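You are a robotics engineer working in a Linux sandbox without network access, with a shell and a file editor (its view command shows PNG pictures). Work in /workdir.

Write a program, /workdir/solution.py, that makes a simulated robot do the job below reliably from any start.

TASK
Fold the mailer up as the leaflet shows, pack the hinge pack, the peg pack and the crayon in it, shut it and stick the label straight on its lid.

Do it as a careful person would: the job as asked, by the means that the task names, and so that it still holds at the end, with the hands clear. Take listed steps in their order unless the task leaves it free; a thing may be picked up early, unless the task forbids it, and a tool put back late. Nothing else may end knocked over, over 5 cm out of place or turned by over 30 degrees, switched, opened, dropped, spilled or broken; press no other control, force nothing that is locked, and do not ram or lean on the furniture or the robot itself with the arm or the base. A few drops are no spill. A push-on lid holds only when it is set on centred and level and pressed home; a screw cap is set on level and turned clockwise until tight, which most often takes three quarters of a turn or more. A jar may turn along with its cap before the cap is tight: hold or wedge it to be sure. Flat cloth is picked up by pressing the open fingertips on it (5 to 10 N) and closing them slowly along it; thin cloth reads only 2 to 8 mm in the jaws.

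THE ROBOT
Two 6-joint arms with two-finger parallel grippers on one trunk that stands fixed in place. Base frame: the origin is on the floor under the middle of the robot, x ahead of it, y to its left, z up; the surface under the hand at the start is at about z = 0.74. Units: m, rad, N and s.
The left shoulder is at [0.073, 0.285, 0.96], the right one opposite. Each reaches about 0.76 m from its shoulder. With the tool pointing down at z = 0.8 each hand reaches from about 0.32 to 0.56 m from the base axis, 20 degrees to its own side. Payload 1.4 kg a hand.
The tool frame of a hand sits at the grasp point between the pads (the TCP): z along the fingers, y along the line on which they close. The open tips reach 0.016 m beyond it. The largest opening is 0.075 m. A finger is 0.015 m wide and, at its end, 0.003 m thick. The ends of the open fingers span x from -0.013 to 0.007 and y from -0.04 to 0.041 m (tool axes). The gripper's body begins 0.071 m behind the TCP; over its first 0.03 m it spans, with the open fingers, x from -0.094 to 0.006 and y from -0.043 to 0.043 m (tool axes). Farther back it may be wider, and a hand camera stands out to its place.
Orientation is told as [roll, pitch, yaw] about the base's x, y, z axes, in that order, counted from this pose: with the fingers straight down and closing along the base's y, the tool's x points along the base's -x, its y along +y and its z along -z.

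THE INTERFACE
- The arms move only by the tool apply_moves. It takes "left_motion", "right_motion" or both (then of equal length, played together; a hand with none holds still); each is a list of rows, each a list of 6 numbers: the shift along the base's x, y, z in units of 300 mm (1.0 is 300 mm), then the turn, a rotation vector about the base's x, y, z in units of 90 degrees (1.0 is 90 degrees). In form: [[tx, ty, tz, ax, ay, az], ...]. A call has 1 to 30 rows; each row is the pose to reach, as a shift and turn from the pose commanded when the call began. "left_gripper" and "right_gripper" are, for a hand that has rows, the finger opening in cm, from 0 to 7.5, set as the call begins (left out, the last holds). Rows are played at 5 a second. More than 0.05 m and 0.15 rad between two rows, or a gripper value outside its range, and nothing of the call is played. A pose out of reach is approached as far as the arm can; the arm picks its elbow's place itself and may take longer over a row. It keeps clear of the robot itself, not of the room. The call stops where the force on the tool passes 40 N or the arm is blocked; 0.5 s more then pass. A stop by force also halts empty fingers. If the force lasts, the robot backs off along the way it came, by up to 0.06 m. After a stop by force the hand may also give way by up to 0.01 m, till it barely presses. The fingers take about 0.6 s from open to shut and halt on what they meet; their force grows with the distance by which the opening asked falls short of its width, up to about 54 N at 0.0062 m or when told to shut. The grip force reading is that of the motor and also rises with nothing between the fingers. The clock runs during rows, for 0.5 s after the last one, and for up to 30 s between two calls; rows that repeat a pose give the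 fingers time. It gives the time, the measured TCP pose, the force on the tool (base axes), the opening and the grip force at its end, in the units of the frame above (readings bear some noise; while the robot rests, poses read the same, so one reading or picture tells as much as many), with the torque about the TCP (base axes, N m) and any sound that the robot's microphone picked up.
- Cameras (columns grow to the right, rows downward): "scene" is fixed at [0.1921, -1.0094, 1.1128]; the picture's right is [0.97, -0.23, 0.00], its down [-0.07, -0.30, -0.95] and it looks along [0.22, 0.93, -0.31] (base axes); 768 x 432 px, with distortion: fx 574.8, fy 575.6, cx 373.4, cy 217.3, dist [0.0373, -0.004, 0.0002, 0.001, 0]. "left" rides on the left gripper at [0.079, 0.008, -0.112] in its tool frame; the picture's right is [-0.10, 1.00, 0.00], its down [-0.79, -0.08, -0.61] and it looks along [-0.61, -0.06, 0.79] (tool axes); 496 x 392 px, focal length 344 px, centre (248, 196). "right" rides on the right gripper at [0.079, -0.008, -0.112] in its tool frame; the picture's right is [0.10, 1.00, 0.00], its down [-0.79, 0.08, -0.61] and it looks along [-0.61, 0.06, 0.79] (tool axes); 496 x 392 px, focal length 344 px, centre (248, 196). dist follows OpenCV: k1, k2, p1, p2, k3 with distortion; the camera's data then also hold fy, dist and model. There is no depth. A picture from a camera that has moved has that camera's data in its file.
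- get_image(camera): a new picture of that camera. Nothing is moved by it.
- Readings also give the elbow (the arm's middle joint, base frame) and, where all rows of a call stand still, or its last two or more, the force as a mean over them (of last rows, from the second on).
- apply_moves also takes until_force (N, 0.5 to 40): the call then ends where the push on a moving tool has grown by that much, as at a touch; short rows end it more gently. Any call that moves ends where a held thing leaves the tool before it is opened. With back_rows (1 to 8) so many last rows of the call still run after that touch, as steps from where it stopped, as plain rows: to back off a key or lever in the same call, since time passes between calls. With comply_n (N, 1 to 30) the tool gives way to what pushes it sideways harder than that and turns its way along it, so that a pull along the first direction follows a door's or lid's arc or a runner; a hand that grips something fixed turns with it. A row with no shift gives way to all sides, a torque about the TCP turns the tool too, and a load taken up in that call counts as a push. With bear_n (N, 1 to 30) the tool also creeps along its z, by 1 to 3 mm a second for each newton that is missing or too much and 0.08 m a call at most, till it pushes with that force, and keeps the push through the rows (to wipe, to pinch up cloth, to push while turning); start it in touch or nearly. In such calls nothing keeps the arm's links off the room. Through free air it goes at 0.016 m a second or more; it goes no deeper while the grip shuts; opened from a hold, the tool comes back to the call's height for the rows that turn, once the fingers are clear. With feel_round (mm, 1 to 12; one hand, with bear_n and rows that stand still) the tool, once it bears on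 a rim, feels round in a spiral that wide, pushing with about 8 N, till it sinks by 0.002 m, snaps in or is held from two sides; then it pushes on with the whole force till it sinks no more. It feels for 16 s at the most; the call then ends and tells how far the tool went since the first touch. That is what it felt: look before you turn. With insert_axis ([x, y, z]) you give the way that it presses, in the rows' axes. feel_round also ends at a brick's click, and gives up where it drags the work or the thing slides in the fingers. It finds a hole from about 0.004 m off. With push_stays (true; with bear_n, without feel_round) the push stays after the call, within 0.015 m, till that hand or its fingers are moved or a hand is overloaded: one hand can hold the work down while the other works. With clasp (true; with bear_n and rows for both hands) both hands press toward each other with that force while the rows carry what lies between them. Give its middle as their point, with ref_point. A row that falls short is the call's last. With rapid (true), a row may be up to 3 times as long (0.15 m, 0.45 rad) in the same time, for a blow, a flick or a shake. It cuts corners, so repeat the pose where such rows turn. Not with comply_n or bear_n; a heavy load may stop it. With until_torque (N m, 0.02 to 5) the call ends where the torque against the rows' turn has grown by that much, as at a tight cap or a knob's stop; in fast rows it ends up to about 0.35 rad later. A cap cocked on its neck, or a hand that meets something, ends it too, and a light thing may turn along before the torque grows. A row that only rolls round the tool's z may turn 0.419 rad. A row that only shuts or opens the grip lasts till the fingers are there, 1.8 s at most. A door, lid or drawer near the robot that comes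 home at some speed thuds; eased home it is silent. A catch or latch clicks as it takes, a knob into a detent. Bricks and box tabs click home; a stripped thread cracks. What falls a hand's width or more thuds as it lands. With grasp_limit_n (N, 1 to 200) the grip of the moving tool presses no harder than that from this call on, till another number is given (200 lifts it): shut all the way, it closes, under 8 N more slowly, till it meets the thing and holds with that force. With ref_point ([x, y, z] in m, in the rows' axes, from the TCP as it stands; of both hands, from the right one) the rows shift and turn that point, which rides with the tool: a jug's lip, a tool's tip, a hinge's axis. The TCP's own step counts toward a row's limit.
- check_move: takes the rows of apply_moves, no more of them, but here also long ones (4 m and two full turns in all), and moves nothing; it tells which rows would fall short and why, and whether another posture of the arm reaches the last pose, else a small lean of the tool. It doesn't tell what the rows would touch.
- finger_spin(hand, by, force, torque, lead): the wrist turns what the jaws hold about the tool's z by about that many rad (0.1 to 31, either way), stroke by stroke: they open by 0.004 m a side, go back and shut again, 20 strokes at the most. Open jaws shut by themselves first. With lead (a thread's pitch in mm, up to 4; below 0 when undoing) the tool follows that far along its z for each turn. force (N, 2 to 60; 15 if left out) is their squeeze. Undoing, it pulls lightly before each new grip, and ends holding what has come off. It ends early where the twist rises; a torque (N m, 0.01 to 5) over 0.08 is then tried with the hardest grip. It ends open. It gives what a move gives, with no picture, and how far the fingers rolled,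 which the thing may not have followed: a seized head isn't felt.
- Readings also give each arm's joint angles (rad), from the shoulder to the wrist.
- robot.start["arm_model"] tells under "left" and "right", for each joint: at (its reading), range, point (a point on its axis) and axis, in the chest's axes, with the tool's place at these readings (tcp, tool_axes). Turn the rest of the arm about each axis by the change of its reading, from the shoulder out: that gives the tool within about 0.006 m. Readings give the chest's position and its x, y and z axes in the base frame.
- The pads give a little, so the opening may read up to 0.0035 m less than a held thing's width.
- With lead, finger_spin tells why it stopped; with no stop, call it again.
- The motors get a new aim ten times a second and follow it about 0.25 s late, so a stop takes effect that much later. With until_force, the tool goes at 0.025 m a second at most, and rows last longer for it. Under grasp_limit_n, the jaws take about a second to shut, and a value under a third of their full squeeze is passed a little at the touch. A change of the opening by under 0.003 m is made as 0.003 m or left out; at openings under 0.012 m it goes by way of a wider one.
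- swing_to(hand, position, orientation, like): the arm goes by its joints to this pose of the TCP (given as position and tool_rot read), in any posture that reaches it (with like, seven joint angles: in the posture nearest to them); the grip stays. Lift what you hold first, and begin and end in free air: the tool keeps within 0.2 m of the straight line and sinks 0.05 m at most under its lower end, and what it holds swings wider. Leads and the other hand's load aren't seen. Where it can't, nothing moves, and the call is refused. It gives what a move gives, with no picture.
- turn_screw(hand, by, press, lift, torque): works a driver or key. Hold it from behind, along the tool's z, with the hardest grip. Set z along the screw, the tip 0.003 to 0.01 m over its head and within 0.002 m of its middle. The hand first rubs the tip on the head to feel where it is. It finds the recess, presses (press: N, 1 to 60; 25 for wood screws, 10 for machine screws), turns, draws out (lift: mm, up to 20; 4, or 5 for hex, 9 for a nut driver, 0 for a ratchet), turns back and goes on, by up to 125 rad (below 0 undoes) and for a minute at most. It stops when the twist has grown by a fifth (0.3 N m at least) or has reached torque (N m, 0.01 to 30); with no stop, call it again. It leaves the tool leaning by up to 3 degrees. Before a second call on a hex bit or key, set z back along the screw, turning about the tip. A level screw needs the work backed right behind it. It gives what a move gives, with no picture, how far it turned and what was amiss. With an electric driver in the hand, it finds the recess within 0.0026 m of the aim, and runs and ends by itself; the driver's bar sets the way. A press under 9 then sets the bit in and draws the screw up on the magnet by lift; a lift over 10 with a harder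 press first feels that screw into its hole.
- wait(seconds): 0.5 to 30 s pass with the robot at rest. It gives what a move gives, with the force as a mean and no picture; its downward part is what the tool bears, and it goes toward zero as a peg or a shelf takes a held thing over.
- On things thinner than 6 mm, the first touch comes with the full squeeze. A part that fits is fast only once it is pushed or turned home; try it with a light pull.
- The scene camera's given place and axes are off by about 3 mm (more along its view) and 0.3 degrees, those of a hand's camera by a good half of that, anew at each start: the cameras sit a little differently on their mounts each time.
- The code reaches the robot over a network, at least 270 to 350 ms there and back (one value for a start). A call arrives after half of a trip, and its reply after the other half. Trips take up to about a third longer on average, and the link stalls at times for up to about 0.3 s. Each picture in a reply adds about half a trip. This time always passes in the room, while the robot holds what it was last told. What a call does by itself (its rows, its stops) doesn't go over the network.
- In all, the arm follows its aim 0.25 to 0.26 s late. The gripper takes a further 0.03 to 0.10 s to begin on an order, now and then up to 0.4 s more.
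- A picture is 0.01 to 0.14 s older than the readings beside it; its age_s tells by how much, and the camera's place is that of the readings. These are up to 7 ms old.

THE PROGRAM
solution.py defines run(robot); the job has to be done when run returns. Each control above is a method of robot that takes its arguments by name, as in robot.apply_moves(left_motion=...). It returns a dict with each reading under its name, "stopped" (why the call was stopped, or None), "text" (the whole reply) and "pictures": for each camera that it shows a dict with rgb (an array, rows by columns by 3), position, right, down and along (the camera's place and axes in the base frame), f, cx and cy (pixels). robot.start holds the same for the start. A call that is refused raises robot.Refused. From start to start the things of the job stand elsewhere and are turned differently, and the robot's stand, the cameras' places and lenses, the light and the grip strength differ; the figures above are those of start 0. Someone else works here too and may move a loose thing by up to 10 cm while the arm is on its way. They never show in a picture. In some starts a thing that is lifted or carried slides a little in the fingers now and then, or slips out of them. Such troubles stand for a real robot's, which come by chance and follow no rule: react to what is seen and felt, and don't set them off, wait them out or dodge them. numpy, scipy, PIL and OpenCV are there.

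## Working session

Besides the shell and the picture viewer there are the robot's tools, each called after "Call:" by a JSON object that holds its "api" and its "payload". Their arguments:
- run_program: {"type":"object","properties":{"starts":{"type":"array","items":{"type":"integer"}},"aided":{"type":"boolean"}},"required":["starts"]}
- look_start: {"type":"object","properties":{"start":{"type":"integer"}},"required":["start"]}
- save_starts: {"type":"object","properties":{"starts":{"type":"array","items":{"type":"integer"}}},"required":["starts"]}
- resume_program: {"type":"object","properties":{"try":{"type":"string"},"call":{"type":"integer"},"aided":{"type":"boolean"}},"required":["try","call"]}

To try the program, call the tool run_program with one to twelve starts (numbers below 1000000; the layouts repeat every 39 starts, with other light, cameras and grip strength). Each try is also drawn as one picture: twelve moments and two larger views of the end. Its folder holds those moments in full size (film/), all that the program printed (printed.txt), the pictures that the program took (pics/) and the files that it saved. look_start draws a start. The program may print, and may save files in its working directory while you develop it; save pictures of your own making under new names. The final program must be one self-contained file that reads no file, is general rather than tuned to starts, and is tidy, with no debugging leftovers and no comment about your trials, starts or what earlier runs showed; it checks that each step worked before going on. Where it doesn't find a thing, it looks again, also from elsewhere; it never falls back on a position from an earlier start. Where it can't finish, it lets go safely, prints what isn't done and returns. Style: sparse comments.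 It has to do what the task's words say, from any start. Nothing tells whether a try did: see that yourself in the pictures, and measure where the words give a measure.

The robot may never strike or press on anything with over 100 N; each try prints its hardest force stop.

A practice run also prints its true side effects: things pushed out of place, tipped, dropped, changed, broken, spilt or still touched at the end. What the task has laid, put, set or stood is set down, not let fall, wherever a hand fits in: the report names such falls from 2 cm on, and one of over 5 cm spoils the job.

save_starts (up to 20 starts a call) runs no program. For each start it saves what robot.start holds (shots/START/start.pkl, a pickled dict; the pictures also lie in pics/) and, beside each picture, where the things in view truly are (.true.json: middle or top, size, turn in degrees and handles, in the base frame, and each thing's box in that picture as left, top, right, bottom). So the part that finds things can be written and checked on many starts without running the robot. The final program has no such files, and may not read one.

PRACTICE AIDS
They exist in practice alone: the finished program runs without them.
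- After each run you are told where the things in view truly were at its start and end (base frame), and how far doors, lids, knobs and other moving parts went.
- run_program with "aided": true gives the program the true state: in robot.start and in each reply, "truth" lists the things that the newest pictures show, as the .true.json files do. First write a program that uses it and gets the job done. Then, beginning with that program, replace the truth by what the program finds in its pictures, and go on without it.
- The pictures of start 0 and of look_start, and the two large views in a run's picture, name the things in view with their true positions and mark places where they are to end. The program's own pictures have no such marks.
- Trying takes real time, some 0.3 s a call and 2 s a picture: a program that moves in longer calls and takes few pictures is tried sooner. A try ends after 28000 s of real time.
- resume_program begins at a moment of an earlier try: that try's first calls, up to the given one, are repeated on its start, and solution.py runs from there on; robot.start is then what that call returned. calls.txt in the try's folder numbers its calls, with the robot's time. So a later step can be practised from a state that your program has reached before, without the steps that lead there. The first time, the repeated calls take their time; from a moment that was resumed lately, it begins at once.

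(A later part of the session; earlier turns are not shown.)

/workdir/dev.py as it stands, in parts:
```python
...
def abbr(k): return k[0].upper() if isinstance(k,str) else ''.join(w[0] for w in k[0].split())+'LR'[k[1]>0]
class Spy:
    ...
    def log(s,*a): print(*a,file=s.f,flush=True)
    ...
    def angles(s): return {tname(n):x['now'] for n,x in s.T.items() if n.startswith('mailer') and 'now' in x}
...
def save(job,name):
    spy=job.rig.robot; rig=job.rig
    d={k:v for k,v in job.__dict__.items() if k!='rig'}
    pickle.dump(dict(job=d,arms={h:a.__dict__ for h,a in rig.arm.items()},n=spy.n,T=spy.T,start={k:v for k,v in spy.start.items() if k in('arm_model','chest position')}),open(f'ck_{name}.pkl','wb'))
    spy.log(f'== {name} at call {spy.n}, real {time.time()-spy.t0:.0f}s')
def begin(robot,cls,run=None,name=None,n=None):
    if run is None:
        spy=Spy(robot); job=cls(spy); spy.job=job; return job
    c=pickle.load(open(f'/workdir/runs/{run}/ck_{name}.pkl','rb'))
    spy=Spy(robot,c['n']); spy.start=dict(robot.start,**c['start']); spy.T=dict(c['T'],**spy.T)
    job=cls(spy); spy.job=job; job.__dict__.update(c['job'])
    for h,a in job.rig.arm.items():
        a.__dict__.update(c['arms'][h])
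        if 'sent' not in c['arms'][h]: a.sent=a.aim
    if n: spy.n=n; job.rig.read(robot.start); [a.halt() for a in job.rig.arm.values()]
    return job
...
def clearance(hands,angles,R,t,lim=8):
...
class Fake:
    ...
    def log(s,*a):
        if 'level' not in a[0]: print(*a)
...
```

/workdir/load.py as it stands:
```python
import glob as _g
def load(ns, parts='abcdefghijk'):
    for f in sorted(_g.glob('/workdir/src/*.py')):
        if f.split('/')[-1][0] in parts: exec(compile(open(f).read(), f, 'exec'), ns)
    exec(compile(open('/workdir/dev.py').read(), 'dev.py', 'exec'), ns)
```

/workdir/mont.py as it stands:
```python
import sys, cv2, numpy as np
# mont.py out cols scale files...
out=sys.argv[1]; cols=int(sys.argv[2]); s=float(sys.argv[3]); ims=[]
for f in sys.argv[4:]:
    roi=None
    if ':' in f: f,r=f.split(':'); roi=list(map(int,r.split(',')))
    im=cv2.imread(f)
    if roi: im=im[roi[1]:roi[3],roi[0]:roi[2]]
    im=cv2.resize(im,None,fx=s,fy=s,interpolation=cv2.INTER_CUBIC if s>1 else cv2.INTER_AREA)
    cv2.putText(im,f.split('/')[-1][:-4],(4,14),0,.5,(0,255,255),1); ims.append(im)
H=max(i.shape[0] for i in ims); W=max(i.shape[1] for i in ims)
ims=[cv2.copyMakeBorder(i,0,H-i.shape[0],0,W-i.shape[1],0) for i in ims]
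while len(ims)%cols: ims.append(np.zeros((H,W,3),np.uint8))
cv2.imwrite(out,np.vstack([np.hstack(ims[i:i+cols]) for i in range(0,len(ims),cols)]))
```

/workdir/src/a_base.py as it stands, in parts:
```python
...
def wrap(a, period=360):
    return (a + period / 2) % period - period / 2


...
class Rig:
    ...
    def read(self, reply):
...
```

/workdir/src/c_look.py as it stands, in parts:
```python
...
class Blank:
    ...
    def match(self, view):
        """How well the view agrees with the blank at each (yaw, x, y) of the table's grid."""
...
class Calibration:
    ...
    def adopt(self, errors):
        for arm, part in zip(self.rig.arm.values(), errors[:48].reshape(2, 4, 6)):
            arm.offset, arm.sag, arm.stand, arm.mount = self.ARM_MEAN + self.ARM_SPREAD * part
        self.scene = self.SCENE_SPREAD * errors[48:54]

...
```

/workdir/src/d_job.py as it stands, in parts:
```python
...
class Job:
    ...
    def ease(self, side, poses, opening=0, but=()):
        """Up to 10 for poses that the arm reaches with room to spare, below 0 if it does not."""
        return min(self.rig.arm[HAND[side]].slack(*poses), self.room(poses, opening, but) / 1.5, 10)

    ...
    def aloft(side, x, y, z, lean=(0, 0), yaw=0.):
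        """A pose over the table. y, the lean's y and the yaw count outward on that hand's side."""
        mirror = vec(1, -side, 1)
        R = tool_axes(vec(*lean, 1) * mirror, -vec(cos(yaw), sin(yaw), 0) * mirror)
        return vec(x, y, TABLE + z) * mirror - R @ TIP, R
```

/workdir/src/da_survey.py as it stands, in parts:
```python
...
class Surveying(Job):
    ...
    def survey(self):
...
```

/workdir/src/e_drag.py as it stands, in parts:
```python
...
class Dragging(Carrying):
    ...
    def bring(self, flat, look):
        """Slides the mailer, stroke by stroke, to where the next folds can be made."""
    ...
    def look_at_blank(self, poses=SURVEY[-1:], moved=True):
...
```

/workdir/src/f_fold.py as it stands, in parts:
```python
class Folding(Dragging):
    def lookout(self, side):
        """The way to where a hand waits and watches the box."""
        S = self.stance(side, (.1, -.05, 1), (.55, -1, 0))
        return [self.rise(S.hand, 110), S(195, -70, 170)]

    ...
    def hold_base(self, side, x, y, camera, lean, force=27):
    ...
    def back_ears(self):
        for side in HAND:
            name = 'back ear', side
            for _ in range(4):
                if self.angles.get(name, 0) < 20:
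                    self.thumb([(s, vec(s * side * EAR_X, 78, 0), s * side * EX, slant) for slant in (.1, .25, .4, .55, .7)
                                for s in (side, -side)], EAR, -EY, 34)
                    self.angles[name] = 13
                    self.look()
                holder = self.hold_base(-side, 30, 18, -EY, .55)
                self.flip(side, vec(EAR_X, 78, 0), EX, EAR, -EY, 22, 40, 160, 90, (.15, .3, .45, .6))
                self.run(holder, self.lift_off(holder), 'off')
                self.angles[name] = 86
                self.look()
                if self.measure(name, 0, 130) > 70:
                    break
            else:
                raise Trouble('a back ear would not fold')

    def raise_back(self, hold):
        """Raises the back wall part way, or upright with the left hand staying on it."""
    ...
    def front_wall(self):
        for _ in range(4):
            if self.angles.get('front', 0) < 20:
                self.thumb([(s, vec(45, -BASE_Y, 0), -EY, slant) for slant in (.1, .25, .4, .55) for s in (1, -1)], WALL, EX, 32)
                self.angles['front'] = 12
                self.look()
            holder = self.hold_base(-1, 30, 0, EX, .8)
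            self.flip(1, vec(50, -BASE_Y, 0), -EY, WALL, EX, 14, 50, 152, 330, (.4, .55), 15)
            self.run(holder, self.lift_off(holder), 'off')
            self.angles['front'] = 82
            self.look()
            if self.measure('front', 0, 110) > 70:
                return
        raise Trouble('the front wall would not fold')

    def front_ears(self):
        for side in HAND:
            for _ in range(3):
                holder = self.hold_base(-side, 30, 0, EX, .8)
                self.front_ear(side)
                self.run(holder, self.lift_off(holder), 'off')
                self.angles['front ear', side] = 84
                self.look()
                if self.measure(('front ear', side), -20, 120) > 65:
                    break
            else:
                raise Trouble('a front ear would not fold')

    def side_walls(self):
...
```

```bash
cd /workdir && cat > /tmp/d1.py <<'E'
exec(open('/workdir/vis.py').read())
import io,contextlib,re
_l=Arm.loaded
def _ease(s,side,poses,*a,_e=Job.ease,**k): return _e(s,side,poses,*a,**k)
class D(Folding):
    dry=1
    def look(s,*sides,sway=0):
        sides=sides or tuple(HAND); s.rig.robot.angles=s.angles
        s.go('look',{HAND[x]:0 for x in sides},**{HAND[x]:s.lookout(x) for x in sides})
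    def measure(s,n,*a): return s.angles[n]
Arm.loaded=lambda s,p,R,f,pt:(p,R)
c=vec(*map(float,sys.argv[1:4])); F=Fake(25,c); j=D(F); j.spot=c; F.check=False
o=io.StringIO()
with contextlib.redirect_stdout(o):
    j.look(); F.check=True; F.angles=j.angles
    j.back_ears(); j.raise_back(False); j.front_wall(); j.front_ears(); j.raise_back(True)
seen=set()
for l in o.getvalue().splitlines():
    w=l.split()
    if not w[0].isdigit(): continue
    bad=[x for x in w if '=' in x and '.tip' not in x and x not in seen or re.match(r'[lr]:(-|\d$)',x)]; seen=set(w)
    if bad: print(*w[:2],*bad)
E
OMP_NUM_THREADS=1 python /tmp/d1.py 390 20 -90 2>&1 | cut -c1-170 | head -50
```

```text
25 hold l.body/beL=4
30 off l.body/beL=8
36 pinch l.fin-/beL=2 l.fin+/beL=-1
37 raise l.fin-/beL=3 l.fin+/beL=1
38 ease l.fin+/beL=-1
46 pinch l.fin-/beL=2 l.fin+/beL=-1
63 fold r.fin+/F=3 l.body/r.body=0 l.body/r.fin-=11 l.body/r.fin+=16 l.wrist/r.wrist=19
64 off l.body/r.fin-=12 l.body/r.fin+=13 l.wrist/r.body=17
65 off l.wrist/r.body=18 l.fin-/r.body=19
71 pinch l.fin-/feL=4 l.fin+/feL=-1
72 turn l.fin+/feL=2 l.body/r.body=0 l.wrist/r.wrist=0 l.fin-/r.body=10 l.body/r.fin-=11 l.body/r.fin+=7 l.body/r.motor=10 l.motor/r.body=11
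73 t197 l.fin-/r.body=5 l.body/r.fin-=15 l.body/r.fin+=1 l.body/r.motor=5 l.motor/r.body=2 l.fin+/r.body=13 l.fin-/F=6
74 back l.fin-/r.body=6 l.fin+/r.body=19 l.body/r.fin-=13 l.body/r.fin+=2 l.motor/r.body=4
82 pinch r.fin-/feR=-1 r.fin+/feR=4
83 turn r.fin-/feR=6 l.body/r.body=0 l.wrist/r.wrist=0 l.fin+/r.body=12 l.body/r.fin+=9 l.fin-/r.body=7 l.body/r.motor=11 l.motor/r.body=9
84 t229 l.fin-/r.body=2 l.fin+/r.body=16 l.body/r.fin+=4 l.body/r.motor=3 l.motor/r.body=5 l.body/r.fin-=13 r.fin+/F=7
85 back l.fin+/r.body=14 l.body/r.fin-=19 l.body/r.fin+=5 l.body/r.motor=5
93 pinch l.fin-/beL=2 l.fin+/beL=-1
```

```bash
cd /workdir && python - <<'E'
p='/workdir/src/f_fold.py'; s=open(p).read()
s=s.replace("holder = self.hold_base(-side, 30, 0, EX, .8)","holder = self.hold_base(-side, 130, 0, -EY, .3, 22)")
s=s.replace("holder = self.hold_base(-1, 30, 0, EX, .8)","holder = self.hold_base(-1, 44, -2, EX, .85)")
s=s.replace("vec(50, -BASE_Y, 0), -EY, WALL, EX, 14, 50, 152, 330, (.4, .55), 15)","vec(55, -BASE_Y, 0), -EY, WALL, EX, 14, 50, 152, 330, (.5, .6), 15)")
s=s.replace("holder = self.hold_base(-side, 30, 18, -EY, .55)","holder = self.hold_base(-side, 26, 14, -EY, .55)")
open(p,'w').write(s)
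E
OMP_NUM_THREADS=1 python /tmp/d1.py 390 20 -90 2>&1 | cut -c1-170 | grep -v 'pinch' | head -30
cat >> dev.py <<'E'

class Watch:
    """dev mixin: compares what the program believes with the truth; CHEAT lets the truth win"""
    def off(s): return getattr(s,'offset',np.zeros(3))
    def true_spot(s):
        m=s.rig.robot.T['mailer']; return vec(m['centre'][0]*1e3,m['centre'][1]*1e3,m['yaw'])+s.off()
    def aided(s): return 'mailer' in s.rig.robot.T
    def find_blank(s,views,moved=True):
        ok=super().find_blank(views,moved)
        if s.aided(): s.offset=s.off()+wrap(s.spot-s.true_spot()); s.rig.robot.log('   BLANK',s.spot,'offset',s.offset)
        return ok
    def sight(s,name,views):
        ok=super().sight(name,views); T=s.rig.robot.T.get(name)
        if ok and T:
            e=s.blocks[name][0]-s.off()*(1,1,0)-(*np.array(T['centre'][:2])*1e3,T['yaw']); e[2]=wrap(e[2],180)
            if len(views)==1 or abs(e).max()>6: s.rig.robot.log('   SIGHT',name,e,s.blocks[name][1])
        return ok
    def look(s,*a,**k):
        before=s.spot.copy(),dict(s.angles); r=super().look(*a,**k); spy=s.rig.robot
        if s.aided():
            e=s.spot-s.true_spot(); e[2]=wrap(e[2]); spy.log('   LOOK err',e,'moved',s.spot-before[0],'!!!'*bool(abs(e).max()>3.5))
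            pickle.dump(dict(n=spy.n,views=[(v.camera,v.place,v.axes) for v in s.views],before=before,truth=(s.true_spot(),spy.angles()),card=s.card),open(f'look_{spy.n:03d}.pkl','wb'))
            if CHEAT and abs(e).max()>5: s.spot=s.spot-e
        return r
    def measure(s,name,*a,**k):
        v=super().measure(name,*a,**k); spy=s.rig.robot
        if s.aided():
            t=spy.angles().get(name,0); spy.log('   MEASURE',abbr(name),f'{v:.0f} true {t:.0f}','!!!'*bool(abs(v-t)>6))
            if CHEAT and abs(v-t)>3: v=s.angles[name]=t
        else: spy.log('   MEASURE',abbr(name),f'{v:.0f}')
        return v
CHEAT=False
E
cat > exp.py <<'E'
CHEAT=True
class Exp(Watch,Shutting): pass
def script(j):
    r=j.rig.robot
    j.survey(); r.log('   edge',-j.inland[0,140]); save(j,'survey')
    j.bring(True,j.look_at_blank)
    j.look_at_blank([(300,190,170,(-.05,.1),-30),(330,200,170,(0,.15),-75),(350,130,190,(-.2,0),30)],False); save(j,'placed')
    j.back_ears(); j.raise_back(False); save(j,'A')
    j.bring(False,lambda:j.look(sway=25)); save(j,'B')
    j.front_wall(); j.front_ears(); j.raise_back(True); save(j,'raised')
    j.side_walls(); save(j,'box')
E
cat > solution.py <<'E'
import sys; sys.path.insert(0,'/workdir')
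from load import load; load(globals())
exec(open('/workdir/exp.py').read())
def run(robot):
    import shutil,traceback; shutil.copytree('/workdir/src','src'); shutil.copy('/workdir/exp.py','exp.py')
    j=begin(robot,Exp,*globals().get('RESUME',()))
    try: script(j)
    except Trouble as e: j.rig.robot.log('TROUBLE',e); print('TROUBLE',e)
    except Exception: j.rig.robot.log(traceback.format_exc()); print(traceback.format_exc()[-400:])
E
python - <<'E'
p='/workdir/dev.py'; s=open(p).read()
s=s.replace("d={k:v for k,v in job.__dict__.items() if k!='rig'}","d={k:v for k,v in job.__dict__.items() if k not in('rig','blank','wireframe','calibration','views')}; d['errors_']=job.calibration.errors")
s=s.replace("job.__dict__.update(c['job'])\n","job.__dict__.update(c['job']); job.calibration.errors=job.errors_; job.calibration.adopt(job.errors_)\n")
open(p,'w').write(s)
E
cat > /tmp/d2.py <<'E'
exec(open('/workdir/vis.py').read())
j=Job(Fake(25))
for p in SURVEY+[(300,190,170,(-.05,.1),-30),(330,200,170,(0,.15),-75),(350,130,190,(-.2,0),30),(380,130,200,(0,0),10),(300,130,160,(.1,0),-30),(400,300,220,(-.2,0),20),(330,330,240,(-.2,0),45),(290,330,170,(-.1,.1),-20)]:
    H={h:(*j.aloft(s,*p),0) for s,h in HAND.items()}
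    print(p,[round(j.ease(s,[j.aloft(s,*p)])) for s in HAND],clearance(H,{},j.R,j.t))
E
python /tmp/d2.py
```

```text
25 hold l.body/beL=2
26 over l.body/beL=3
30 off l.body/beL=7
37 raise l.fin-/beL=3 l.fin+/beL=1
38 ease l.fin+/beL=-1
60 hold l.body/beL=6
63 fold r.fin+/F=2 l.body/r.body=19
72 turn l.fin+/feL=2
73 t196 l.fin-/F=6
83 turn r.fin-/feR=6
84 t226 r.fin+/F=7
(280, 200, 250, (-0.4, 0), 70) [10, 10] {}
(280, 200, 240, (-0.1, -0.1), 50) [10, 10] {}
(270, 320, 230, (-0.1, 0), 0) [10, 10] {}
(270, 240, 200, (-0.4, 0.1), 0) [10, 10] {}
(240, 300, 190, (-0.2, 0.2), -40) [10, 10] {}
(270, 340, 260, (-0.1, -0.2), -40) [9, 9] {}
(350, 200, 200, (-0.1, 0.1), -90) [10, 10] {}
(310, 150, 210, (0, 0.1), -15) [10, 10] {}
(300, 190, 170, (-0.05, 0.1), -30) [10, 10] {}
(330, 200, 170, (0, 0.15), -75) [10, 10] {}
(350, 130, 190, (-0.2, 0), 30) [10, 10] {}
(380, 130, 200, (0, 0), 10) [9, 9] {}
(300, 130, 160, (0.1, 0), -30) [10, 10] {}
(400, 300, 220, (-0.2, 0), 20) [10, 10] {}
(330, 330, 240, (-0.2, 0), 45) [10, 10] {}
(290, 330, 170, (-0.1, 0.1), -20) [10, 10] {}
```

```bash
cd /workdir && sed -i 's/self.hold_base(-side, 26, 14, -EY, .55)/self.hold_base(-side, 22, 10, -EY, .5)/' src/f_fold.py
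```

```text
(no output)
```

Call:
{"api": "run_program", "payload": {"starts": [25,22,6,12,33], "aided": true}}

```text
start 25: the program ran to its end; ended at 718 s after 250 calls; force stops 13, the hardest at 46 N; side effects: none; picture: runs/053_start25/film.png
truly, at the start (base frame, m): mailer middle [0.401, -0.025, 0.741], turned -102.0 degrees; hinge pack middle [0.4, 0.317, 0.75], turned -66.0 degrees; mailer inside top [0.405, -0.026, 0.743], turned -102.0 degrees; peg pack middle [0.509, 0.283, 0.749], turned 38.0 degrees; crayon middle [0.332, -0.349, 0.749], turned -53.0 degrees; label middle [0.552, -0.335, 0.815], turned -100.0 degrees; mailer right wall top middle [0.368, -0.182, 0.741], turned to 0.0 degrees (shut 90.0, open 0.0); mailer right inner wall middle [0.361, -0.213, 0.741], turned to 0.0 degrees (shut 90.0, open 0.0); mailer left front ear middle [0.346, 0.108, 0.741], turned to -0.0 degrees (shut 90.0, open 0.0); mailer right outer wall middle [0.375, -0.15, 0.741], turned to -0.0 degrees (shut 90.0, open 0.0); mailer right back ear middle [0.456, -0.158, 0.741], turned to 0.0 degrees (shut 90.0, open 0.0); mailer right front ear middle [0.297, -0.124, 0.741], turned to -0.0 degrees (shut 90.0, open 0.0); mailer left outer wall middle [0.428, 0.099, 0.741], turned to -0.0 degrees (shut 90.0, open 0.0); mailer left wall top middle [0.435, 0.131, 0.741], turned to 0.0 degrees (shut 90.0, open 0.0); mailer front wall middle [0.32, -0.008, 0.741], turned to 0.0 degrees (shut 90.0, open 0.0); mailer left inner wall middle [0.441, 0.162, 0.741], turned to 0.0 degrees (shut 90.0, open 0.0)
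truly, at the end (base frame, m): mailer middle [0.498, -0.006, 0.742], turned -36.0 degrees; hinge pack middle [0.4, 0.317, 0.75], turned -66.0 degrees; mailer inside top [0.5, -0.003, 0.743], turned -36.0 degrees; peg pack middle [0.509, 0.283, 0.749], turned 38.0 degrees; crayon middle [0.433, -0.394, 0.749], turned -49.0 degrees; label middle [0.552, -0.335, 0.815], turned -100.0 degrees; mailer right front ear middle [0.549, -0.138, 0.757], turned to 0.0 degrees (shut 90.0, open 0.0); mailer left inner wall middle [0.343, 0.106, 0.742], turned to 0.1 degrees (shut 90.0, open 0.0); mailer left wall top middle [0.368, 0.087, 0.742], turned to -0.0 degrees (shut 90.0, open 0.0); mailer left front ear middle [0.356, 0.001, 0.756], turned to -0.1 degrees (shut 90.0, open 0.0); mailer left outer wall middle [0.395, 0.068, 0.742], turned to 0.6 degrees (shut 90.0, open 0.0); mailer left back ear middle [0.457, 0.101, 0.777], turned to 88.3 degrees (shut 90.0, open 0.0); mailer front wall middle [0.452, -0.07, 0.757], turned to 32.9 degrees (shut 90.0, open 0.0); mailer right outer wall middle [0.601, -0.081, 0.742], turned to 0.1 degrees (shut 90.0, open 0.0); mailer right wall top middle [0.627, -0.1, 0.742], turned to -0.1 degrees (shut 90.0, open 0.0); mailer right inner wall middle [0.653, -0.119, 0.742], turned to -0.0 degrees (shut 90.0, open 0.0)
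truly, parts that move: mailer right wall top turns from 90 (shut) to 0 (open) degrees: 0 at the start, -0.1 to 0 on the way, -0.1 at the end; mailer right inner wall turns from 90 (shut) to 0 (open) degrees: 0 at the start, 0 to 0 on the way, -0 at the end; mailer left front ear turns from 90 (shut) to 0 (open) degrees: -0 at the start, -0.1 to -0 on the way, -0.1 at the end; mailer right outer wall turns from 90 (shut) to 0 (open) degrees: -0 at the start, -0 to 0.4 on the way, 0.1 at the end; mailer right back ear turns from 90 (shut) to 0 (open) degrees: 0 at the start, 0 to 160 on the way, 85.8 at the end; mailer right front ear turns from 90 (shut) to 0 (open) degrees: -0 at the start, -0 to -0 on the way, 0 at the end; mailer left outer wall turns from 90 (shut) to 0 (open) degrees: -0 at the start, -0 to 0.8 on the way, 0.6 at the end; mailer left wall top turns from 90 (shut) to 0 (open) degrees: 0 at the start, -0.1 to 0 on the way, -0 at the end
TROUBLE the front wall would not fold

start 22: the program ran to its end; ended at 144 s after 72 calls; force stops 0; side effects: none; picture: runs/053_start22/film.png
truly, at the start (base frame, m): mailer middle [0.446, 0.049, 0.741], turned -29.0 degrees; hinge pack middle [0.314, 0.353, 0.75], turned -112.0 degrees; mailer inside top [0.448, 0.052, 0.743], turned -29.0 degrees; peg pack middle [0.393, 0.516, 0.749], turned -111.0 degrees; crayon middle [0.402, -0.142, 0.749], turned 43.0 degrees; label middle [0.501, -0.175, 0.815], turned -73.0 degrees; mailer left back ear middle [0.381, 0.177, 0.741], turned to 0.0 degrees (shut 90.0, open 0.0); mailer left inner wall middle [0.278, 0.141, 0.741], turned to 0.0 degrees (shut 90.0, open 0.0); mailer left wall top middle [0.306, 0.125, 0.741], turned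 to 0.0 degrees (shut 90.0, open 0.0); mailer left lid wing middle [0.431, 0.245, 0.742], turned to 0.0 degrees (shut 90.0, open 0.0); mailer left outer wall middle [0.334, 0.11, 0.741], turned to -0.0 degrees (shut 90.0, open 0.0); mailer back wall middle [0.486, 0.122, 0.741], turned to -0.0 degrees (shut 90.0, open 0.0); mailer left front ear middle [0.303, 0.034, 0.741], turned to -0.0 degrees (shut 90.0, open 0.0); mailer lid middle [0.525, 0.193, 0.741], turned to -0.0 degrees (shut 90.0, open 0.0); mailer tuck flap middle [0.562, 0.261, 0.741], turned to 0.0 degrees (shut 90.0, open 0.0); mailer front wall middle [0.407, -0.024, 0.741], turned to 0.0 degrees (shut 90.0, open 0.0)
truly, at the end (base frame, m): mailer middle [0.446, 0.049, 0.741], turned -29.0 degrees; hinge pack middle [0.35, 0.426, 0.75], turned -156.0 degrees; mailer inside top [0.448, 0.052, 0.743], turned -29.0 degrees; peg pack middle [0.393, 0.516, 0.749], turned -111.0 degrees; crayon middle [0.402, -0.142, 0.749], turned 43.0 degrees; label middle [0.501, -0.175, 0.815], turned -73.0 degrees; mailer left lid wing middle [0.431, 0.245, 0.742], turned to 0.0 degrees (shut 90.0, open 0.0); mailer left back ear middle [0.381, 0.177, 0.741], turned to 0.0 degrees (shut 90.0, open 0.0); mailer left inner wall middle [0.278, 0.141, 0.741], turned to 0.0 degrees (shut 90.0, open 0.0); mailer left wall top middle [0.306, 0.125, 0.741], turned to 0.0 degrees (shut 90.0, open 0.0); mailer left outer wall middle [0.334, 0.11, 0.741], turned to -0.0 degrees (shut 90.0, open 0.0); mailer lid middle [0.525, 0.193, 0.741], turned to -0.0 degrees (shut 90.0, open 0.0); label feeder middle [0.537, -0.163, 0.777], turned -73.0 degrees; mailer back wall middle [0.486, 0.122, 0.741], turned to -0.0 degrees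 (shut 90.0, open 0.0); mailer left front ear middle [0.303, 0.034, 0.741], turned to -0.0 degrees (shut 90.0, open 0.0); mailer tuck flap middle [0.562, 0.261, 0.741], turned to 0.0 degrees (shut 90.0, open 0.0)
truly, parts that move: mailer left back ear turns from 90 (shut) to 0 (open) degrees: 0 at the start, 0 to 0 on the way, 0 at the end; mailer left inner wall turns from 90 (shut) to 0 (open) degrees: 0 at the start, 0 to 0 on the way, 0 at the end; mailer left wall top turns from 90 (shut) to 0 (open) degrees: 0 at the start, 0 to 0 on the way, 0 at the end; mailer left lid wing turns from 90 (shut) to 0 (open) degrees: 0 at the start, 0 to 0 on the way, 0 at the end; mailer left outer wall turns from 90 (shut) to 0 (open) degrees: -0 at the start, -0 to -0 on the way, -0 at the end; mailer back wall turns from 90 (shut) to 0 (open) degrees: -0 at the start, -0 to -0 on the way, -0 at the end; mailer left front ear turns from 90 (shut) to 0 (open) degrees: -0 at the start, -0 to -0 on the way, -0 at the end; mailer lid turns from 90 (shut) to 0 (open) degrees: -0 at the start, -0 to -0 on the way, -0 at the end
TROUBLE the crayon could not be taken up

start 6: the program ran to its end; ended at 477 s after 159 calls; force stops 2, the hardest at 40 N; side effects: none; picture: runs/053_start6/film.png
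truly, at the start (base frame, m): mailer middle [0.494, -0.043, 0.741], turned 102.0 degrees; hinge pack middle [0.26, 0.227, 0.75], turned 172.0 degrees; mailer inside top [0.49, -0.044, 0.743], turned 102.0 degrees; peg pack middle [0.447, 0.23, 0.749], turned -144.0 degrees; crayon middle [0.365, -0.281, 0.749], turned -72.0 degrees; label middle [0.315, -0.43, 0.815], turned -91.0 degrees; mailer left lid wing middle [0.355, -0.183, 0.741], turned to 0.0 degrees (shut 90.0, open 0.0); mailer tuck flap middle [0.257, -0.093, 0.741], turned to -0.0 degrees (shut 90.0, open 0.0); mailer lid middle [0.333, -0.077, 0.741], turned to -0.0 degrees (shut 90.0, open 0.0); mailer right lid wing middle [0.31, 0.029, 0.741], turned to 0.0 degrees (shut 90.0, open 0.0); mailer left back ear middle [0.438, -0.176, 0.741], turned to 0.0 degrees (shut 90.0, open 0.0); mailer back wall middle [0.413, -0.06, 0.741], turned to -0.0 degrees (shut 90.0, open 0.0); mailer right back ear middle [0.39, 0.056, 0.741], turned to 0.0 degrees (shut 90.0, open 0.0); mailer left outer wall middle [0.52, -0.168, 0.741], turned to -0.0 degrees (shut 90.0, open 0.0); mailer right inner wall middle [0.455, 0.145, 0.741], turned to 0.0 degrees (shut 90.0, open 0.0); mailer right wall top middle [0.461, 0.114, 0.741], turned to 0.0 degrees (shut 90.0, open 0.0)
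truly, at the end (base frame, m): mailer middle [0.389, 0.04, 0.742], turned -102.0 degrees; hinge pack middle [0.446, 0.39, 0.75], turned 123.0 degrees; mailer inside top [0.393, 0.039, 0.743], turned -102.0 degrees; peg pack middle [0.539, 0.319, 0.749], turned 112.0 degrees; crayon middle [0.485, -0.347, 0.749], turned 175.0 degrees; label middle [0.315, -0.43, 0.815], turned -91.0 degrees; mailer right inner wall middle [0.349, -0.148, 0.742], turned to -0.0 degrees (shut 90.0, open 0.0); mailer right wall top middle [0.356, -0.117, 0.742], turned to 0.0 degrees (shut 90.0, open 0.0); mailer left front ear middle [0.334, 0.172, 0.742], turned to 0.0 degrees (shut 90.0, open 0.0); mailer right outer wall middle [0.363, -0.085, 0.742], turned to 0.0 degrees (shut 90.0, open 0.0); mailer right front ear middle [0.285, -0.06, 0.742], turned to 0.1 degrees (shut 90.0, open 0.0); mailer front wall middle [0.308, 0.057, 0.742], turned to 0.0 degrees (shut 90.0, open 0.0); mailer left outer wall middle [0.415, 0.164, 0.742], turned to 0.0 degrees (shut 90.0, open 0.0); mailer left wall top middle [0.422, 0.196, 0.742], turned to -0.1 degrees (shut 90.0, open 0.0); mailer right back ear middle [0.444, -0.093, 0.742], turned to 0.0 degrees (shut 90.0, open 0.0); mailer left inner wall middle [0.429, 0.227, 0.742], turned to 0.1 degrees (shut 90.0, open 0.0)
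truly, parts that move: mailer left lid wing turns from 90 (shut) to 0 (open) degrees: 0 at the start, 0 to 0 on the way, 0 at the end; mailer tuck flap turns from 90 (shut) to 0 (open) degrees: -0 at the start, -0 to 0.1 on the way, 0.1 at the end; mailer lid turns from 90 (shut) to 0 (open) degrees: -0 at the start, -0 to 0.1 on the way, -0 at the end; mailer right lid wing turns from 90 (shut) to 0 (open) degrees: 0 at the start, 0 to 0.1 on the way, -0 at the end; mailer left back ear turns from 90 (shut) to 0 (open) degrees: 0 at the start, 0 to 0 on the way, 0 at the end; mailer back wall turns from 90 (shut) to 0 (open) degrees: -0 at the start, -0.1 to 0.1 on the way, -0 at the end; mailer right back ear turns from 90 (shut) to 0 (open) degrees: 0 at the start, 0 to 0 on the way, 0 at the end; mailer left outer wall turns from 90 (shut) to 0 (open) degrees: -0 at the start, -0 to -0 on the way, 0 at the end
TROUBLE the mailer could not be slid into reach

start 12: the program ran to its end; ended at 496 s after 194 calls; force stops 0; side effects: none; picture: runs/053_start12/film.png
truly, at the start (base frame, m): mailer middle [0.475, -0.043, 0.741], turned -88.0 degrees; hinge pack middle [0.448, 0.385, 0.75], turned -35.0 degrees; mailer inside top [0.479, -0.043, 0.743], turned -88.0 degrees; peg pack middle [0.557, 0.298, 0.749], turned -153.0 degrees; crayon middle [0.42, -0.395, 0.749], turned -106.0 degrees; label middle [0.554, -0.29, 0.815], turned -95.0 degrees; mailer left front ear middle [0.388, 0.072, 0.741], turned to -0.0 degrees (shut 90.0, open 0.0); mailer right front ear middle [0.399, -0.165, 0.741], turned to -0.0 degrees (shut 90.0, open 0.0); mailer front wall middle [0.392, -0.047, 0.741], turned to 0.0 degrees (shut 90.0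, open 0.0); mailer left wall top middle [0.468, 0.117, 0.741], turned to 0.0 degrees (shut 90.0, open 0.0); mailer left inner wall middle [0.467, 0.148, 0.741], turned to 0.0 degrees (shut 90.0, open 0.0); mailer left outer wall middle [0.47, 0.084, 0.741], turned to -0.0 degrees (shut 90.0, open 0.0); mailer right outer wall middle [0.481, -0.17, 0.741], turned to -0.0 degrees (shut 90.0, open 0.0); mailer right wall top middle [0.482, -0.203, 0.741], turned to 0.0 degrees (shut 90.0, open 0.0); mailer right inner wall middle [0.483, -0.234, 0.741], turned to 0.0 degrees (shut 90.0, open 0.0); mailer left back ear middle [0.551, 0.079, 0.741], turned to 0.0 degrees (shut 90.0, open 0.0)
truly, at the end (base frame, m): mailer middle [0.406, 0.04, 0.742], turned -88.0 degrees; hinge pack middle [0.448, 0.385, 0.75], turned -35.0 degrees; mailer inside top [0.41, 0.04, 0.743], turned -88.0 degrees; peg pack middle [0.557, 0.298, 0.749], turned -153.0 degrees; crayon middle [0.42, -0.395, 0.749], turned -106.0 degrees; label middle [0.554, -0.29, 0.815], turned -95.0 degrees; mailer right inner wall middle [0.412, -0.152, 0.742], turned to -0.0 degrees (shut 90.0, open 0.0); mailer right front ear middle [0.328, -0.081, 0.742], turned to 0.0 degrees (shut 90.0, open 0.0); mailer right wall top middle [0.411, -0.12, 0.742], turned to -0.0 degrees (shut 90.0, open 0.0); mailer right outer wall middle [0.41, -0.088, 0.742], turned to 0.0 degrees (shut 90.0, open 0.0); mailer left inner wall middle [0.4, 0.231, 0.742], turned to 0.0 degrees (shut 90.0, open 0.0); mailer left wall top middle [0.401, 0.199, 0.742], turned to -0.0 degrees (shut 90.0, open 0.0); mailer left front ear middle [0.321, 0.156, 0.742], turned to 0.0 degrees (shut 90.0, open 0.0); mailer left outer wall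 middle [0.402, 0.167, 0.742], turned to 0.0 degrees (shut 90.0, open 0.0); mailer right back ear middle [0.484, -0.055, 0.771], turned to 84.4 degrees (shut 90.0, open 0.0); mailer left back ear middle [0.478, 0.139, 0.771], turned to 85.9 degrees (shut 90.0, open 0.0)
truly, parts that move: mailer left front ear turns from 90 (shut) to 0 (open) degrees: -0 at the start, -0 to -0 on the way, 0 at the end; mailer right front ear turns from 90 (shut) to 0 (open) degrees: -0 at the start, -0 to -0 on the way, 0 at the end; mailer front wall turns from 90 (shut) to 0 (open) degrees: 0 at the start, 0 to 0.1 on the way, 0 at the end; mailer left wall top turns from 90 (shut) to 0 (open) degrees: 0 at the start, -0.1 to 0 on the way, -0 at the end; mailer left inner wall turns from 90 (shut) to 0 (open) degrees: 0 at the start, 0 to 0.1 on the way, 0 at the end; mailer left outer wall turns from 90 (shut) to 0 (open) degrees: -0 at the start, -0 to 0.2 on the way, 0 at the end; mailer right outer wall turns from 90 (shut) to 0 (open) degrees: -0 at the start, -0 to -0 on the way, 0 at the end; mailer right wall top turns from 90 (shut) to 0 (open) degrees: 0 at the start, 0 to 0 on the way, -0 at the end
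TROUBLE the back wall would not rise

start 33: the program ran to its end; ended at 710 s after 300 calls; force stops 1, the hardest at 40 N; side effects: none; picture: runs/053_start33/film.png
truly, at the start (base frame, m): mailer middle [0.28, -0.041, 0.741], turned -72.0 degrees; hinge pack middle [0.271, 0.301, 0.75], turned 39.0 degrees; mailer inside top [0.284, -0.04, 0.743], turned -72.0 degrees; peg pack middle [0.332, 0.168, 0.749], turned 165.0 degrees; crayon middle [0.233, -0.366, 0.749], turned -50.0 degrees; label middle [0.401, -0.271, 0.815], turned -112.0 degrees; mailer right outer wall middle [0.319, -0.163, 0.741], turned to -0.0 degrees (shut 90.0, open 0.0); mailer right wall top middle [0.329, -0.194, 0.741], turned to 0.0 degrees (shut 90.0, open 0.0); mailer right back ear middle [0.394, -0.13, 0.741], turned to 0.0 degrees (shut 90.0, open 0.0); mailer right inner wall middle [0.339, -0.224, 0.741], turned to 0.0 degrees (shut 90.0, open 0.0); label feeder middle [0.437, -0.285, 0.777], turned -112.0 degrees; mailer right front ear middle [0.239, -0.179, 0.741], turned to -0.0 degrees (shut 90.0, open 0.0); mailer right lid wing middle [0.471, -0.094, 0.741], turned to 0.0 degrees (shut 90.0, open 0.0); mailer left outer wall middle [0.242, 0.08, 0.741], turned to -0.0 degrees (shut 90.0, open 0.0); mailer back wall middle [0.36, -0.016, 0.741], turned to -0.0 degrees (shut 90.0, open 0.0); mailer left wall top middle [0.232, 0.111, 0.741], turned to 0.0 degrees (shut 90.0, open 0.0)
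truly, at the end (base frame, m): mailer middle [0.351, 0.084, 0.742], turned -90.0 degrees; hinge pack middle [0.484, 0.424, 0.75], turned 15.0 degrees; mailer inside top [0.355, 0.084, 0.743], turned -90.0 degrees; peg pack middle [0.402, 0.496, 0.749], turned -151.0 degrees; crayon middle [0.233, -0.366, 0.749], turned -50.0 degrees; label middle [0.401, -0.271, 0.815], turned -112.0 degrees; mailer left inner wall middle [0.349, 0.275, 0.741], turned to 0.1 degrees (shut 90.0, open 0.0); mailer right inner wall middle [0.352, -0.108, 0.742], turned to -0.0 degrees (shut 90.0, open 0.0); mailer right wall top middle [0.352, -0.076, 0.742], turned to -0.0 degrees (shut 90.0, open 0.0); mailer left wall top middle [0.35, 0.244, 0.742], turned to -0.1 degrees (shut 90.0, open 0.0); mailer right outer wall middle [0.352, -0.044, 0.742], turned to 0.0 degrees (shut 90.0, open 0.0); mailer right front ear middle [0.27, -0.035, 0.742], turned to 0.0 degrees (shut 90.0, open 0.0); mailer right back ear middle [0.418, -0.012, 0.776], turned to 86.6 degrees (shut 90.0, open 0.0); mailer left outer wall middle [0.35, 0.211, 0.742], turned to 0.0 degrees (shut 90.0, open 0.0); mailer left front ear middle [0.268, 0.202, 0.742], turned to 0.0 degrees (shut 90.0, open 0.0); mailer left back ear middle [0.417, 0.181, 0.776], turned to 86.2 degrees (shut 90.0, open 0.0)
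truly, parts that move: mailer right outer wall turns from 90 (shut) to 0 (open) degrees: -0 at the start, -0 to -0 on the way, 0 at the end; mailer right wall top turns from 90 (shut) to 0 (open) degrees: 0 at the start, 0 to 0 on the way, -0 at the end; mailer right back ear turns from 90 (shut) to 0 (open) degrees: 0 at the start, 0 to 161.6 on the way, 86.6 at the end; mailer right inner wall turns from 90 (shut) to 0 (open) degrees: 0 at the start, 0 to 0 on the way, -0 at the end; mailer right front ear turns from 90 (shut) to 0 (open) degrees: -0 at the start, -0 to -0 on the way, 0 at the end; mailer right lid wing turns from 90 (shut) to 0 (open) degrees: 0 at the start, 0 to 0.1 on the way, 0.1 at the end; mailer left outer wall turns from 90 (shut) to 0 (open) degrees: -0 at the start, -0 to -0 on the way, 0 at the end; mailer back wall turns from 90 (shut) to 0 (open) degrees: -0 at the start, -0 to 77 on the way, 29.4 at the end
TROUBLE the mailer could not be slid into reach
```

```bash
cd /workdir; grep -v ' img ' runs/053_start22/log.txt | tail -n +9 | cut -c1-150 | head -42
```

```text
   sights slllrlrlrlrlrlrs of 18
   BLANK [436.4  49.4 -28.8] offset [-9.6  0.4  0.2]
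   edge 200.0
== survey at call 26, real 110s
   grasp hinge pack 10 -1 [305.7 353.2 249. ] 0
27 aside t65 R(52,-404,168) d(-2,-1,-2) F(2,1,1) g0  M446,49,-29 
28 over t69 L(-260,202,90) d(0,-2,0) F(1,-0,0) g75  M446,49,-29 
   SIGHT hinge pack [-0.7 -0.7  0. ] [75. 45. 20.]
30 near t71 L(-261,201,44) d(1,-1,2) F(0,1,0) g71  M446,49,-29 
31 down t72 L(-262,202,6) d(1,-1,2) F(-0,-0,0) g71  M446,49,-29 
32 grip t76 L(-264,203,4) d(-1,-1,-0) F(-0,0,1) g44  M446,49,-29 
33 lift t77 L(-265,201,26) d(-2,-2,-4) F(0,0,-2) g44  M446,49,-29 
34 carry t80 L(-265,283,43) d(0,-0,-2) F(-1,-1,-1) g44  M446,49,-29 
35 lower t82 L(-265,284,4) d(0,0,2) F(0,0,2) g44  M446,49,-29 
36 release t84 L(-266,282,97) d(-1,-1,-3) F(0,0,-1) g65  M446,49,-29 
   grasp crayon 9 1 [ 394.5 -137.8  225. ] 42
37 over t88 R(39,-236,72) d(1,-1,2) F(0,-0,-1) g75  M446,49,-29 
39 glance t92 L(-277,156,228) d(-1,-1,-2) F(-0,-1,-1) g0 R(30,-404,229) d(-2,0,-1) F(1,1,0) g0  M446,49,-29 
   grasp crayon 10 1 [ 387.6 -139.2  224. ] 42
43 over t98 R(33,-243,69) d(1,-3,0) F(-0,0,0) g75  M446,49,-29 
45 glance t102 L(-277,156,228) d(-1,-1,-2) F(0,-0,-0) g0 R(32,-403,228) d(-0,1,-2) F(0,-0,0) g0  M446,49,-29 
   grasp crayon 10 1 [ 387.6 -139.2  224. ] 42
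49 over t108 R(33,-237,71) d(1,2,2) F(-1,0,0) g75  M446,49,-29 
51 glance t112 L(-277,156,228) d(-1,-1,-2) F(-0,-1,1) g0 R(31,-403,228) d(-1,1,-2) F(0,-1,0) g0  M446,49,-29 
   grasp crayon 10 1 [ 387.6 -140.   223. ] 42
55 over t118 R(33,-238,70) d(2,2,1) F(0,2,-0) g75  M446,49,-29 
57 glance t122 L(-277,156,228) d(-1,-1,-2) F(0,0,-0) g0 R(30,-404,230) d(-2,0,-0) F(-1,-0,-0) g0  M446,49,-29 
   grasp crayon 10 1 [ 387.6 -139.2  224. ] 42
61 over t128 R(35,-240,69) d(3,0,-0) F(0,-0,0) g75  M446,49,-29 
63 glance t132 L(-277,156,228) d(-1,-1,-2) F(0,0,-0) g0 R(31,-402,228) d(-1,2,-2) F(-0,-1,-0) g0  M446,49,-29 
   grasp crayon 10 1 [ 387.6 -139.2  224. ] 42
67 over t138 R(33,-240,71) d(1,0,2) F(-1,-0,1) g75  M446,49,-29 
69 glance t142 L(-277,156,229) d(-1,-1,-1) F(-0,0,-0) g0 R(31,-403,230) d(-1,1,0) F(-1,0,-1) g0  M446,49,-29 
TROUBLE the crayon could not be taken up
```

```bash
cd /workdir && grep -E 'stroke|BLANK|==|reach' runs/053_start6/log.txt | cut -c1-190 | head -30; echo; grep -E 'stroke|LOOK|MEAS|==' runs/053_start33/log.txt | cut -c1-150 | tail -n +3 | head -36
```

```text
   BLANK [497.6 -37.9 102.3] offset [3.6 5.1 0.3]
== survey at call 26, real 113s
   BLANK [497.3 -37.2 102.4] offset [3.3 5.8 0.4]
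   stroke [497.3 -37.2 102.4] [380.  90. 165.] goal [390.  40. 270.] [array([455.1,  14.9, 314.3,  76.6]), array([ 333.1, -175.6,  427.4, -119.4])]
   BLANK [460.9  66.8 137.1] offset [1.9 5.8 1.1]
   stroke [460.9  66.8 137.1] [420. 100. 200.] goal [390.  40. 270.] [array([478.3, 173.5, 332.8, 164.1]), array([331.5, -72.3, 485. , -78.5])]
   BLANK [464.4  98.9 176. ] offset [ 0.4  4.9 -0. ]
   stroke [464.4  98.9 176. ] [380.  50. 240.] goal [390.  40. 270.] [array([510.7, 185.9, 322.1, 129.6]), array([ 352.7,  -63.6,  477.2, -121.6])]
   BLANK [ 425.4   74.  -145.4] offset [1.4 4.  0.6]
   stroke [ 425.4   74.  -145.4] [390.  40. -90.] goal [390.  40. -90.] [array([523.7, 178.1, 360. , 180. ]), array([377.6, -68.2, 480. , -80. ])]
   BLANK [ 384.    59.8 -110. ] offset [ 2.   3.8 -0. ]
   stroke [ 384.    59.8 -110. ] [390.  40. -90.] goal [390.  40. -90.] [array([424.2, 258. , 360. , 240. ]), array([398.5,  11.9, 420. ,   0. ])]
   BLANK [ 393.7   50.7 -107.2] offset [1.7 3.7 0.8]
   stroke [ 393.7   50.7 -107.2] [390.  40. -90.] goal [390.  40. -90.] [array([424.3, 250.6, 360. , 240. ]), array([391.4,   9.5, 400. ,   0. ])]
   BLANK [ 396.2   45.8 -105.5] offset [2.2 4.8 0.5]
   stroke [ 396.2   45.8 -105.5] [390.  40. -90.] goal [390.  40. -90.] [array([420.8, 246.5, 360. , 240. ]), array([395.1,   4.5, 400. ,   0. ])]
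   BLANK [ 394.9   45.8 -104.4] offset [2.9 4.8 0.6]
   stroke [ 394.9   45.8 -104.4] [390.  40. -90.] goal [390.  40. -90.] [array([415.7, 246.9, 360. , 240. ]), array([394.7,   4.5, 400. ,   0. ])]
   BLANK [ 393.5   45.5 -103.4] offset [2.5 4.5 0.6]
   stroke [ 393.5   45.5 -103.4] [390.  40. -90.] goal [390.  40. -90.] [array([410.6, 247. , 360. , 240. ]), array([393.9,   4.2, 400. ,   0. ])]
   BLANK [ 392.7   44.7 -102.7] offset [2.7 4.7 0.3]
   stroke [ 392.7   44.7 -102.7] [390.  40. -90.] goal [390.  40. -90.] [array([407.3, 246.4, 360. , 240. ]), array([393.6,   3.5, 400. ,   0. ])]
   BLANK [ 392.6   44.2 -102.1] offset [2.6 4.2 0.9]
   stroke [ 392.6   44.2 -102.1] [390.  40. -90.] goal [390.  40. -90.] [array([405.3, 246. , 360. , 240. ]), array([393.9,   3. , 400. ,   0. ])]
   BLANK [ 392.    44.1 -101.4] offset [3.  4.1 0.6]
TROUBLE the mailer could not be slid into reach

   stroke [310.8   2.8 -72.4] [340.  50. -90.] goal [340.  50. -90.] [array([436.5, 168.7, 510. , 170. ]), array([426.9, -65.2, 430. , -50. ])]
   stroke [313.1  21.8 -75.2] [340.  50. -90.] goal [340.  50. -90.] [array([330.9, 150.6, 390. , 170. ]), array([348.3, -72.3, 350. , -50. ])]
   stroke [323.5  40.  -83.7] [340.  50. -90.] goal [340.  50. -90.] [array([331.3, 242.1, 370. , 250. ]), array([337.9,   1.4, 350. ,  10. ])]
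   stroke [325.6  41.3 -84.7] [340.  50. -90.] goal [340.  50. -90.] [array([337.1, 243.2, 370. , 250. ]), array([339.2,   2.4, 350. ,  10. ])]
== placed at call 116, real 537s
   LOOK err [-1.  -1.4  0.3] moved [-1.   1.6  0.3] 
   LOOK err [-0.3 -1.4  0.3] moved [0.6 0.  0. ] 
   MEASURE beL 88 true 86 
   LOOK err [-0.3 -2.   0. ] moved [ 0.  -1.6 -0.3] 
   LOOK err [-1.3 -0.4  0. ] moved [-1.   1.6  0. ] 
   MEASURE beR 88 true 87 
   LOOK err [-0.6 -2.   0.2] moved [0.6 2.4 1.2] 
   MEASURE B 29 true 30 
   LOOK err [-0.7 -1.6 -0.4] moved [1.  3.4 0.4] 
   MEASURE B 36 true 37 
== A at call 187, real 808s
   LOOK err [-2.  -2.2 -0.4] moved [-1.3 -0.5  0. ] 
   stroke [328.6  50.9 -84.7] [390. 100. -90.] goal [390. 100. -90.] [array([322. , 231.1, 400. , 280. ]), array([324.2,  -9.8, 380. ,  40. ])]
   LOOK err [-0.7 -0.2 -0.4] moved [-27.  -14.1   0.3] 
   stroke [363.   85.9 -89.7] [390. 100. -90.] goal [390. 100. -90.] [array([331.9, 285.7, 360. , 300. ]), array([333.3,  25.7, 360. ,  40. ])]
   LOOK err [-1.5  0.6 -0.2] moved [-27.8 -13.3   0.5] 
   stroke [362.2  86.7 -89.5] [390. 100. -90.] goal [390. 100. -90.] [array([330.3, 286.4, 360. , 300. ]), array([332.8,  26.4, 360. ,  40. ])]
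   LOOK err [-1.5  0.6 -0.2] moved [-27.8 -13.3   0.5] 
   stroke [362.2  86.7 -89.5] [390. 100. -90.] goal [390. 100. -90.] [array([330.3, 286.4, 360. , 300. ]), array([332.8,  26.4, 360. ,  40. ])]
   LOOK err [-1.5  0.1  0. ] moved [-27.8 -12.8   0.7] 
   stroke [362.2  87.2 -89.3] [390. 100. -90.] goal [390. 100. -90.] [array([349.6, 287.1, 380. , 300. ]), array([332.7,  46.8, 360. ,  60. ])]
   LOOK err [-1.  -0.3  0.1] moved [-28.3 -12.2   0.8] 
   stroke [361.7  87.8 -89.2] [390. 100. -90.] goal [390. 100. -90.] [array([348.9, 287.6, 380. , 300. ]), array([332.2,  47.4, 360. ,  60. ])]
   LOOK err [-1.   0.2  0.1] moved [-28.3 -11.7   0.8] 
   stroke [361.7  88.3 -89.2] [390. 100. -90.] goal [390. 100. -90.] [array([348.9, 288.2, 380. , 300. ]), array([332.2,  47.9, 360. ,  60. ])]
   LOOK err [-1.   0.2  0.1] moved [-28.3 -11.7   0.8] 
   stroke [361.7  88.3 -89.2] [390. 100. -90.] goal [390. 100. -90.] [array([348.9, 288.2, 380. , 300. ]), array([332.2,  47.9, 360. ,  60. ])]
   LOOK err [-1.  -0.2  0.3] moved [-28.3 -11.1   1. ] 
   stroke [361.7  88.9 -89. ] [390. 100. -90.] goal [390. 100. -90.] [array([348.1, 288.7, 380. , 300. ]), array([332.4,  48.3, 360. ,  60. ])]
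   LOOK err [-1.   0.   0.4] moved [-28.3 -10.9   1.1] 
   stroke [361.7  89.1 -88.9] [390. 100. -90.] goal [390. 100. -90.] [array([347.8, 288.9, 380. , 300. ]), array([332.5,  48.6, 360. ,  60. ])]
```

```bash
cd /workdir && grep -E ' (press|drag|off) |stroke' runs/053_start6/log.txt | cut -c1-150 | sed -n '1,5p;16,26p'; grep -E ' (press|drag|off) |stroke' runs/053_start33/log.txt | cut -c1-150 | tail -6; python mont.py v/m.png 3 0.8 runs/053_start22/pics/*38*right.png runs/053_start22/pics/*44*right.png runs/053_start22/film/*1*.png 2>&1 | tail -1; ls runs/053_start22/pics | sed -n '20,30p'
```

```text
   stroke [497.3 -37.2 102.4] [380.  90. 165.] goal [390.  40. 270.] [array([455.1,  14.9, 314.3,  76.6]), array([ 333.1, -175.6,  427.4, -119.4])]
60 press t149 L(-91,49,2) d(-11,3,22) F(2,-1,6) g0 R(-23,270,4) d(-3,-6,10) F(1,1,7) g0  M494,-43,102 
61 drag t153 L(43,26,3) d(-26,4,12) F(-3,-1,6) g0 R(-64,222,5) d(30,23,19) F(3,4,8) g0  M466,31,125 
62 drag t155 L(58,28,3) d(-29,6,11) F(-2,-0,4) g0 R(-92,190,5) d(25,18,21) F(3,2,8) g0  M460,61,136 
63 off t157 L(60,28,58) d(1,-0,-5) F(-0,1,-0) g0 R(-93,189,61) d(-1,-0,-4) F(-2,-1,-1) g0  M459,61,136 
   stroke [ 425.4   74.  -145.4] [390.  40. -90.] goal [390.  40. -90.] [array([523.7, 178.1, 360. , 180. ]), array([377.6, -68.2, 480. , -80. ])]
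87 press t238 L(-140,132,1) d(4,8,20) F(-1,-2,5) g0 R(110,-14,4) d(-8,6,16) F(2,-1,7) g0  M424,70,-146 
88 drag t243 L(-143,-10,3) d(2,26,10) F(-2,3,5) g0 R(124,57,3) d(-4,-23,21) F(1,-2,6) g0  M390,59,-116 
89 drag t245 L(-138,-30,3) d(5,27,9) F(-0,2,4) g0 R(124,68,2) d(-2,-42,24) F(2,-6,6) g0  M383,56,-111 
90 off t247 L(-138,-32,60) d(-0,-2,-3) F(-0,-0,0) g0 R(122,67,58) d(-2,-1,-5) F(1,-2,-0) g0  M382,56,-110 
   stroke [ 384.    59.8 -110. ] [390.  40. -90.] goal [390.  40. -90.] [array([424.2, 258. , 360. , 240. ]), array([398.5,  11.9, 420. ,   0. ])]
96 press t270 L(-221,34,2) d(1,6,12) F(-1,-2,6) g0 R(30,8,5) d(-10,9,23) F(-0,1,8) g0  M382,56,-110 
97 drag t273 L(-207,-10,1) d(-3,25,7) F(-1,2,4) g0 R(33,12,5) d(-18,-9,23) F(-1,-3,7) g0  M382,53,-109 
98 drag t275 L(-204,-25,0) d(-4,30,6) F(-2,3,4) g0 R(41,26,5) d(-19,-12,24) F(-1,-2,5) g0  M392,47,-108 
99 off t277 L(-203,-27,58) d(1,-2,-2) F(-0,-2,-1) g0 R(41,26,60) d(-0,-1,-5) F(0,-1,-2) g0  M392,47,-108 
   stroke [ 393.7   50.7 -107.2] [390.  40. -90.] goal [390.  40. -90.] [array([424.3, 250.6, 360. , 240. ]), array([391.4,   9.5, 400. ,   0. ])]
287 off t687 L(-208,-50,49) d(-6,-5,-12) F(-0,0,-1) g0 R(46,-57,68) d(-1,-2,-4) F(-0,1,-2) g0  M351,83,-90 beR=87 B=30 beL?=86
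   stroke [361.1  89.7 -88.7] [390. 100. -90.] goal [390. 100. -90.] [array([346.5, 289.4, 380. , 300. ]), array([332.1,  49. , 360. ,  60. ])]
293 press t699 L(-200,-47,2) d(-9,9,7) F(-2,-3,18) g0 R(50,-58,12) d(-20,13,30) F(1,-0,13) g0  M351,83,-90 beR=87 B=29 beL?=86
294 drag t701 L(-201,-46,1) d(1,-22,8) F(-1,-5,23) g0 R(50,-56,12) d(-9,-11,32) F(5,-5,17) g0  M351,83,-90 beR=87 B=29 beL?=86
295 drag t703 L(-202,-45,0) d(9,-51,9) F(1,-6,19) g0 R(48,-55,12) d(-0,-35,34) F(5,-7,20) g0  M351,83,-90 beR=87 B=29 beL?=86
296 off t705 L(-208,-50,49) d(-6,-5,-12) F(0,-0,-0) g0 R(48,-57,68) d(-1,-2,-5) F(-1,-1,-2) g0  M351,84,-90 beR=87 B=29 beL?=86

011_right.png
014_left.json
014_left.png
015_right.json
015_right.png
017_left.json
017_left.png
018_right.json
018_right.png
021_left.json
021_left.png
```

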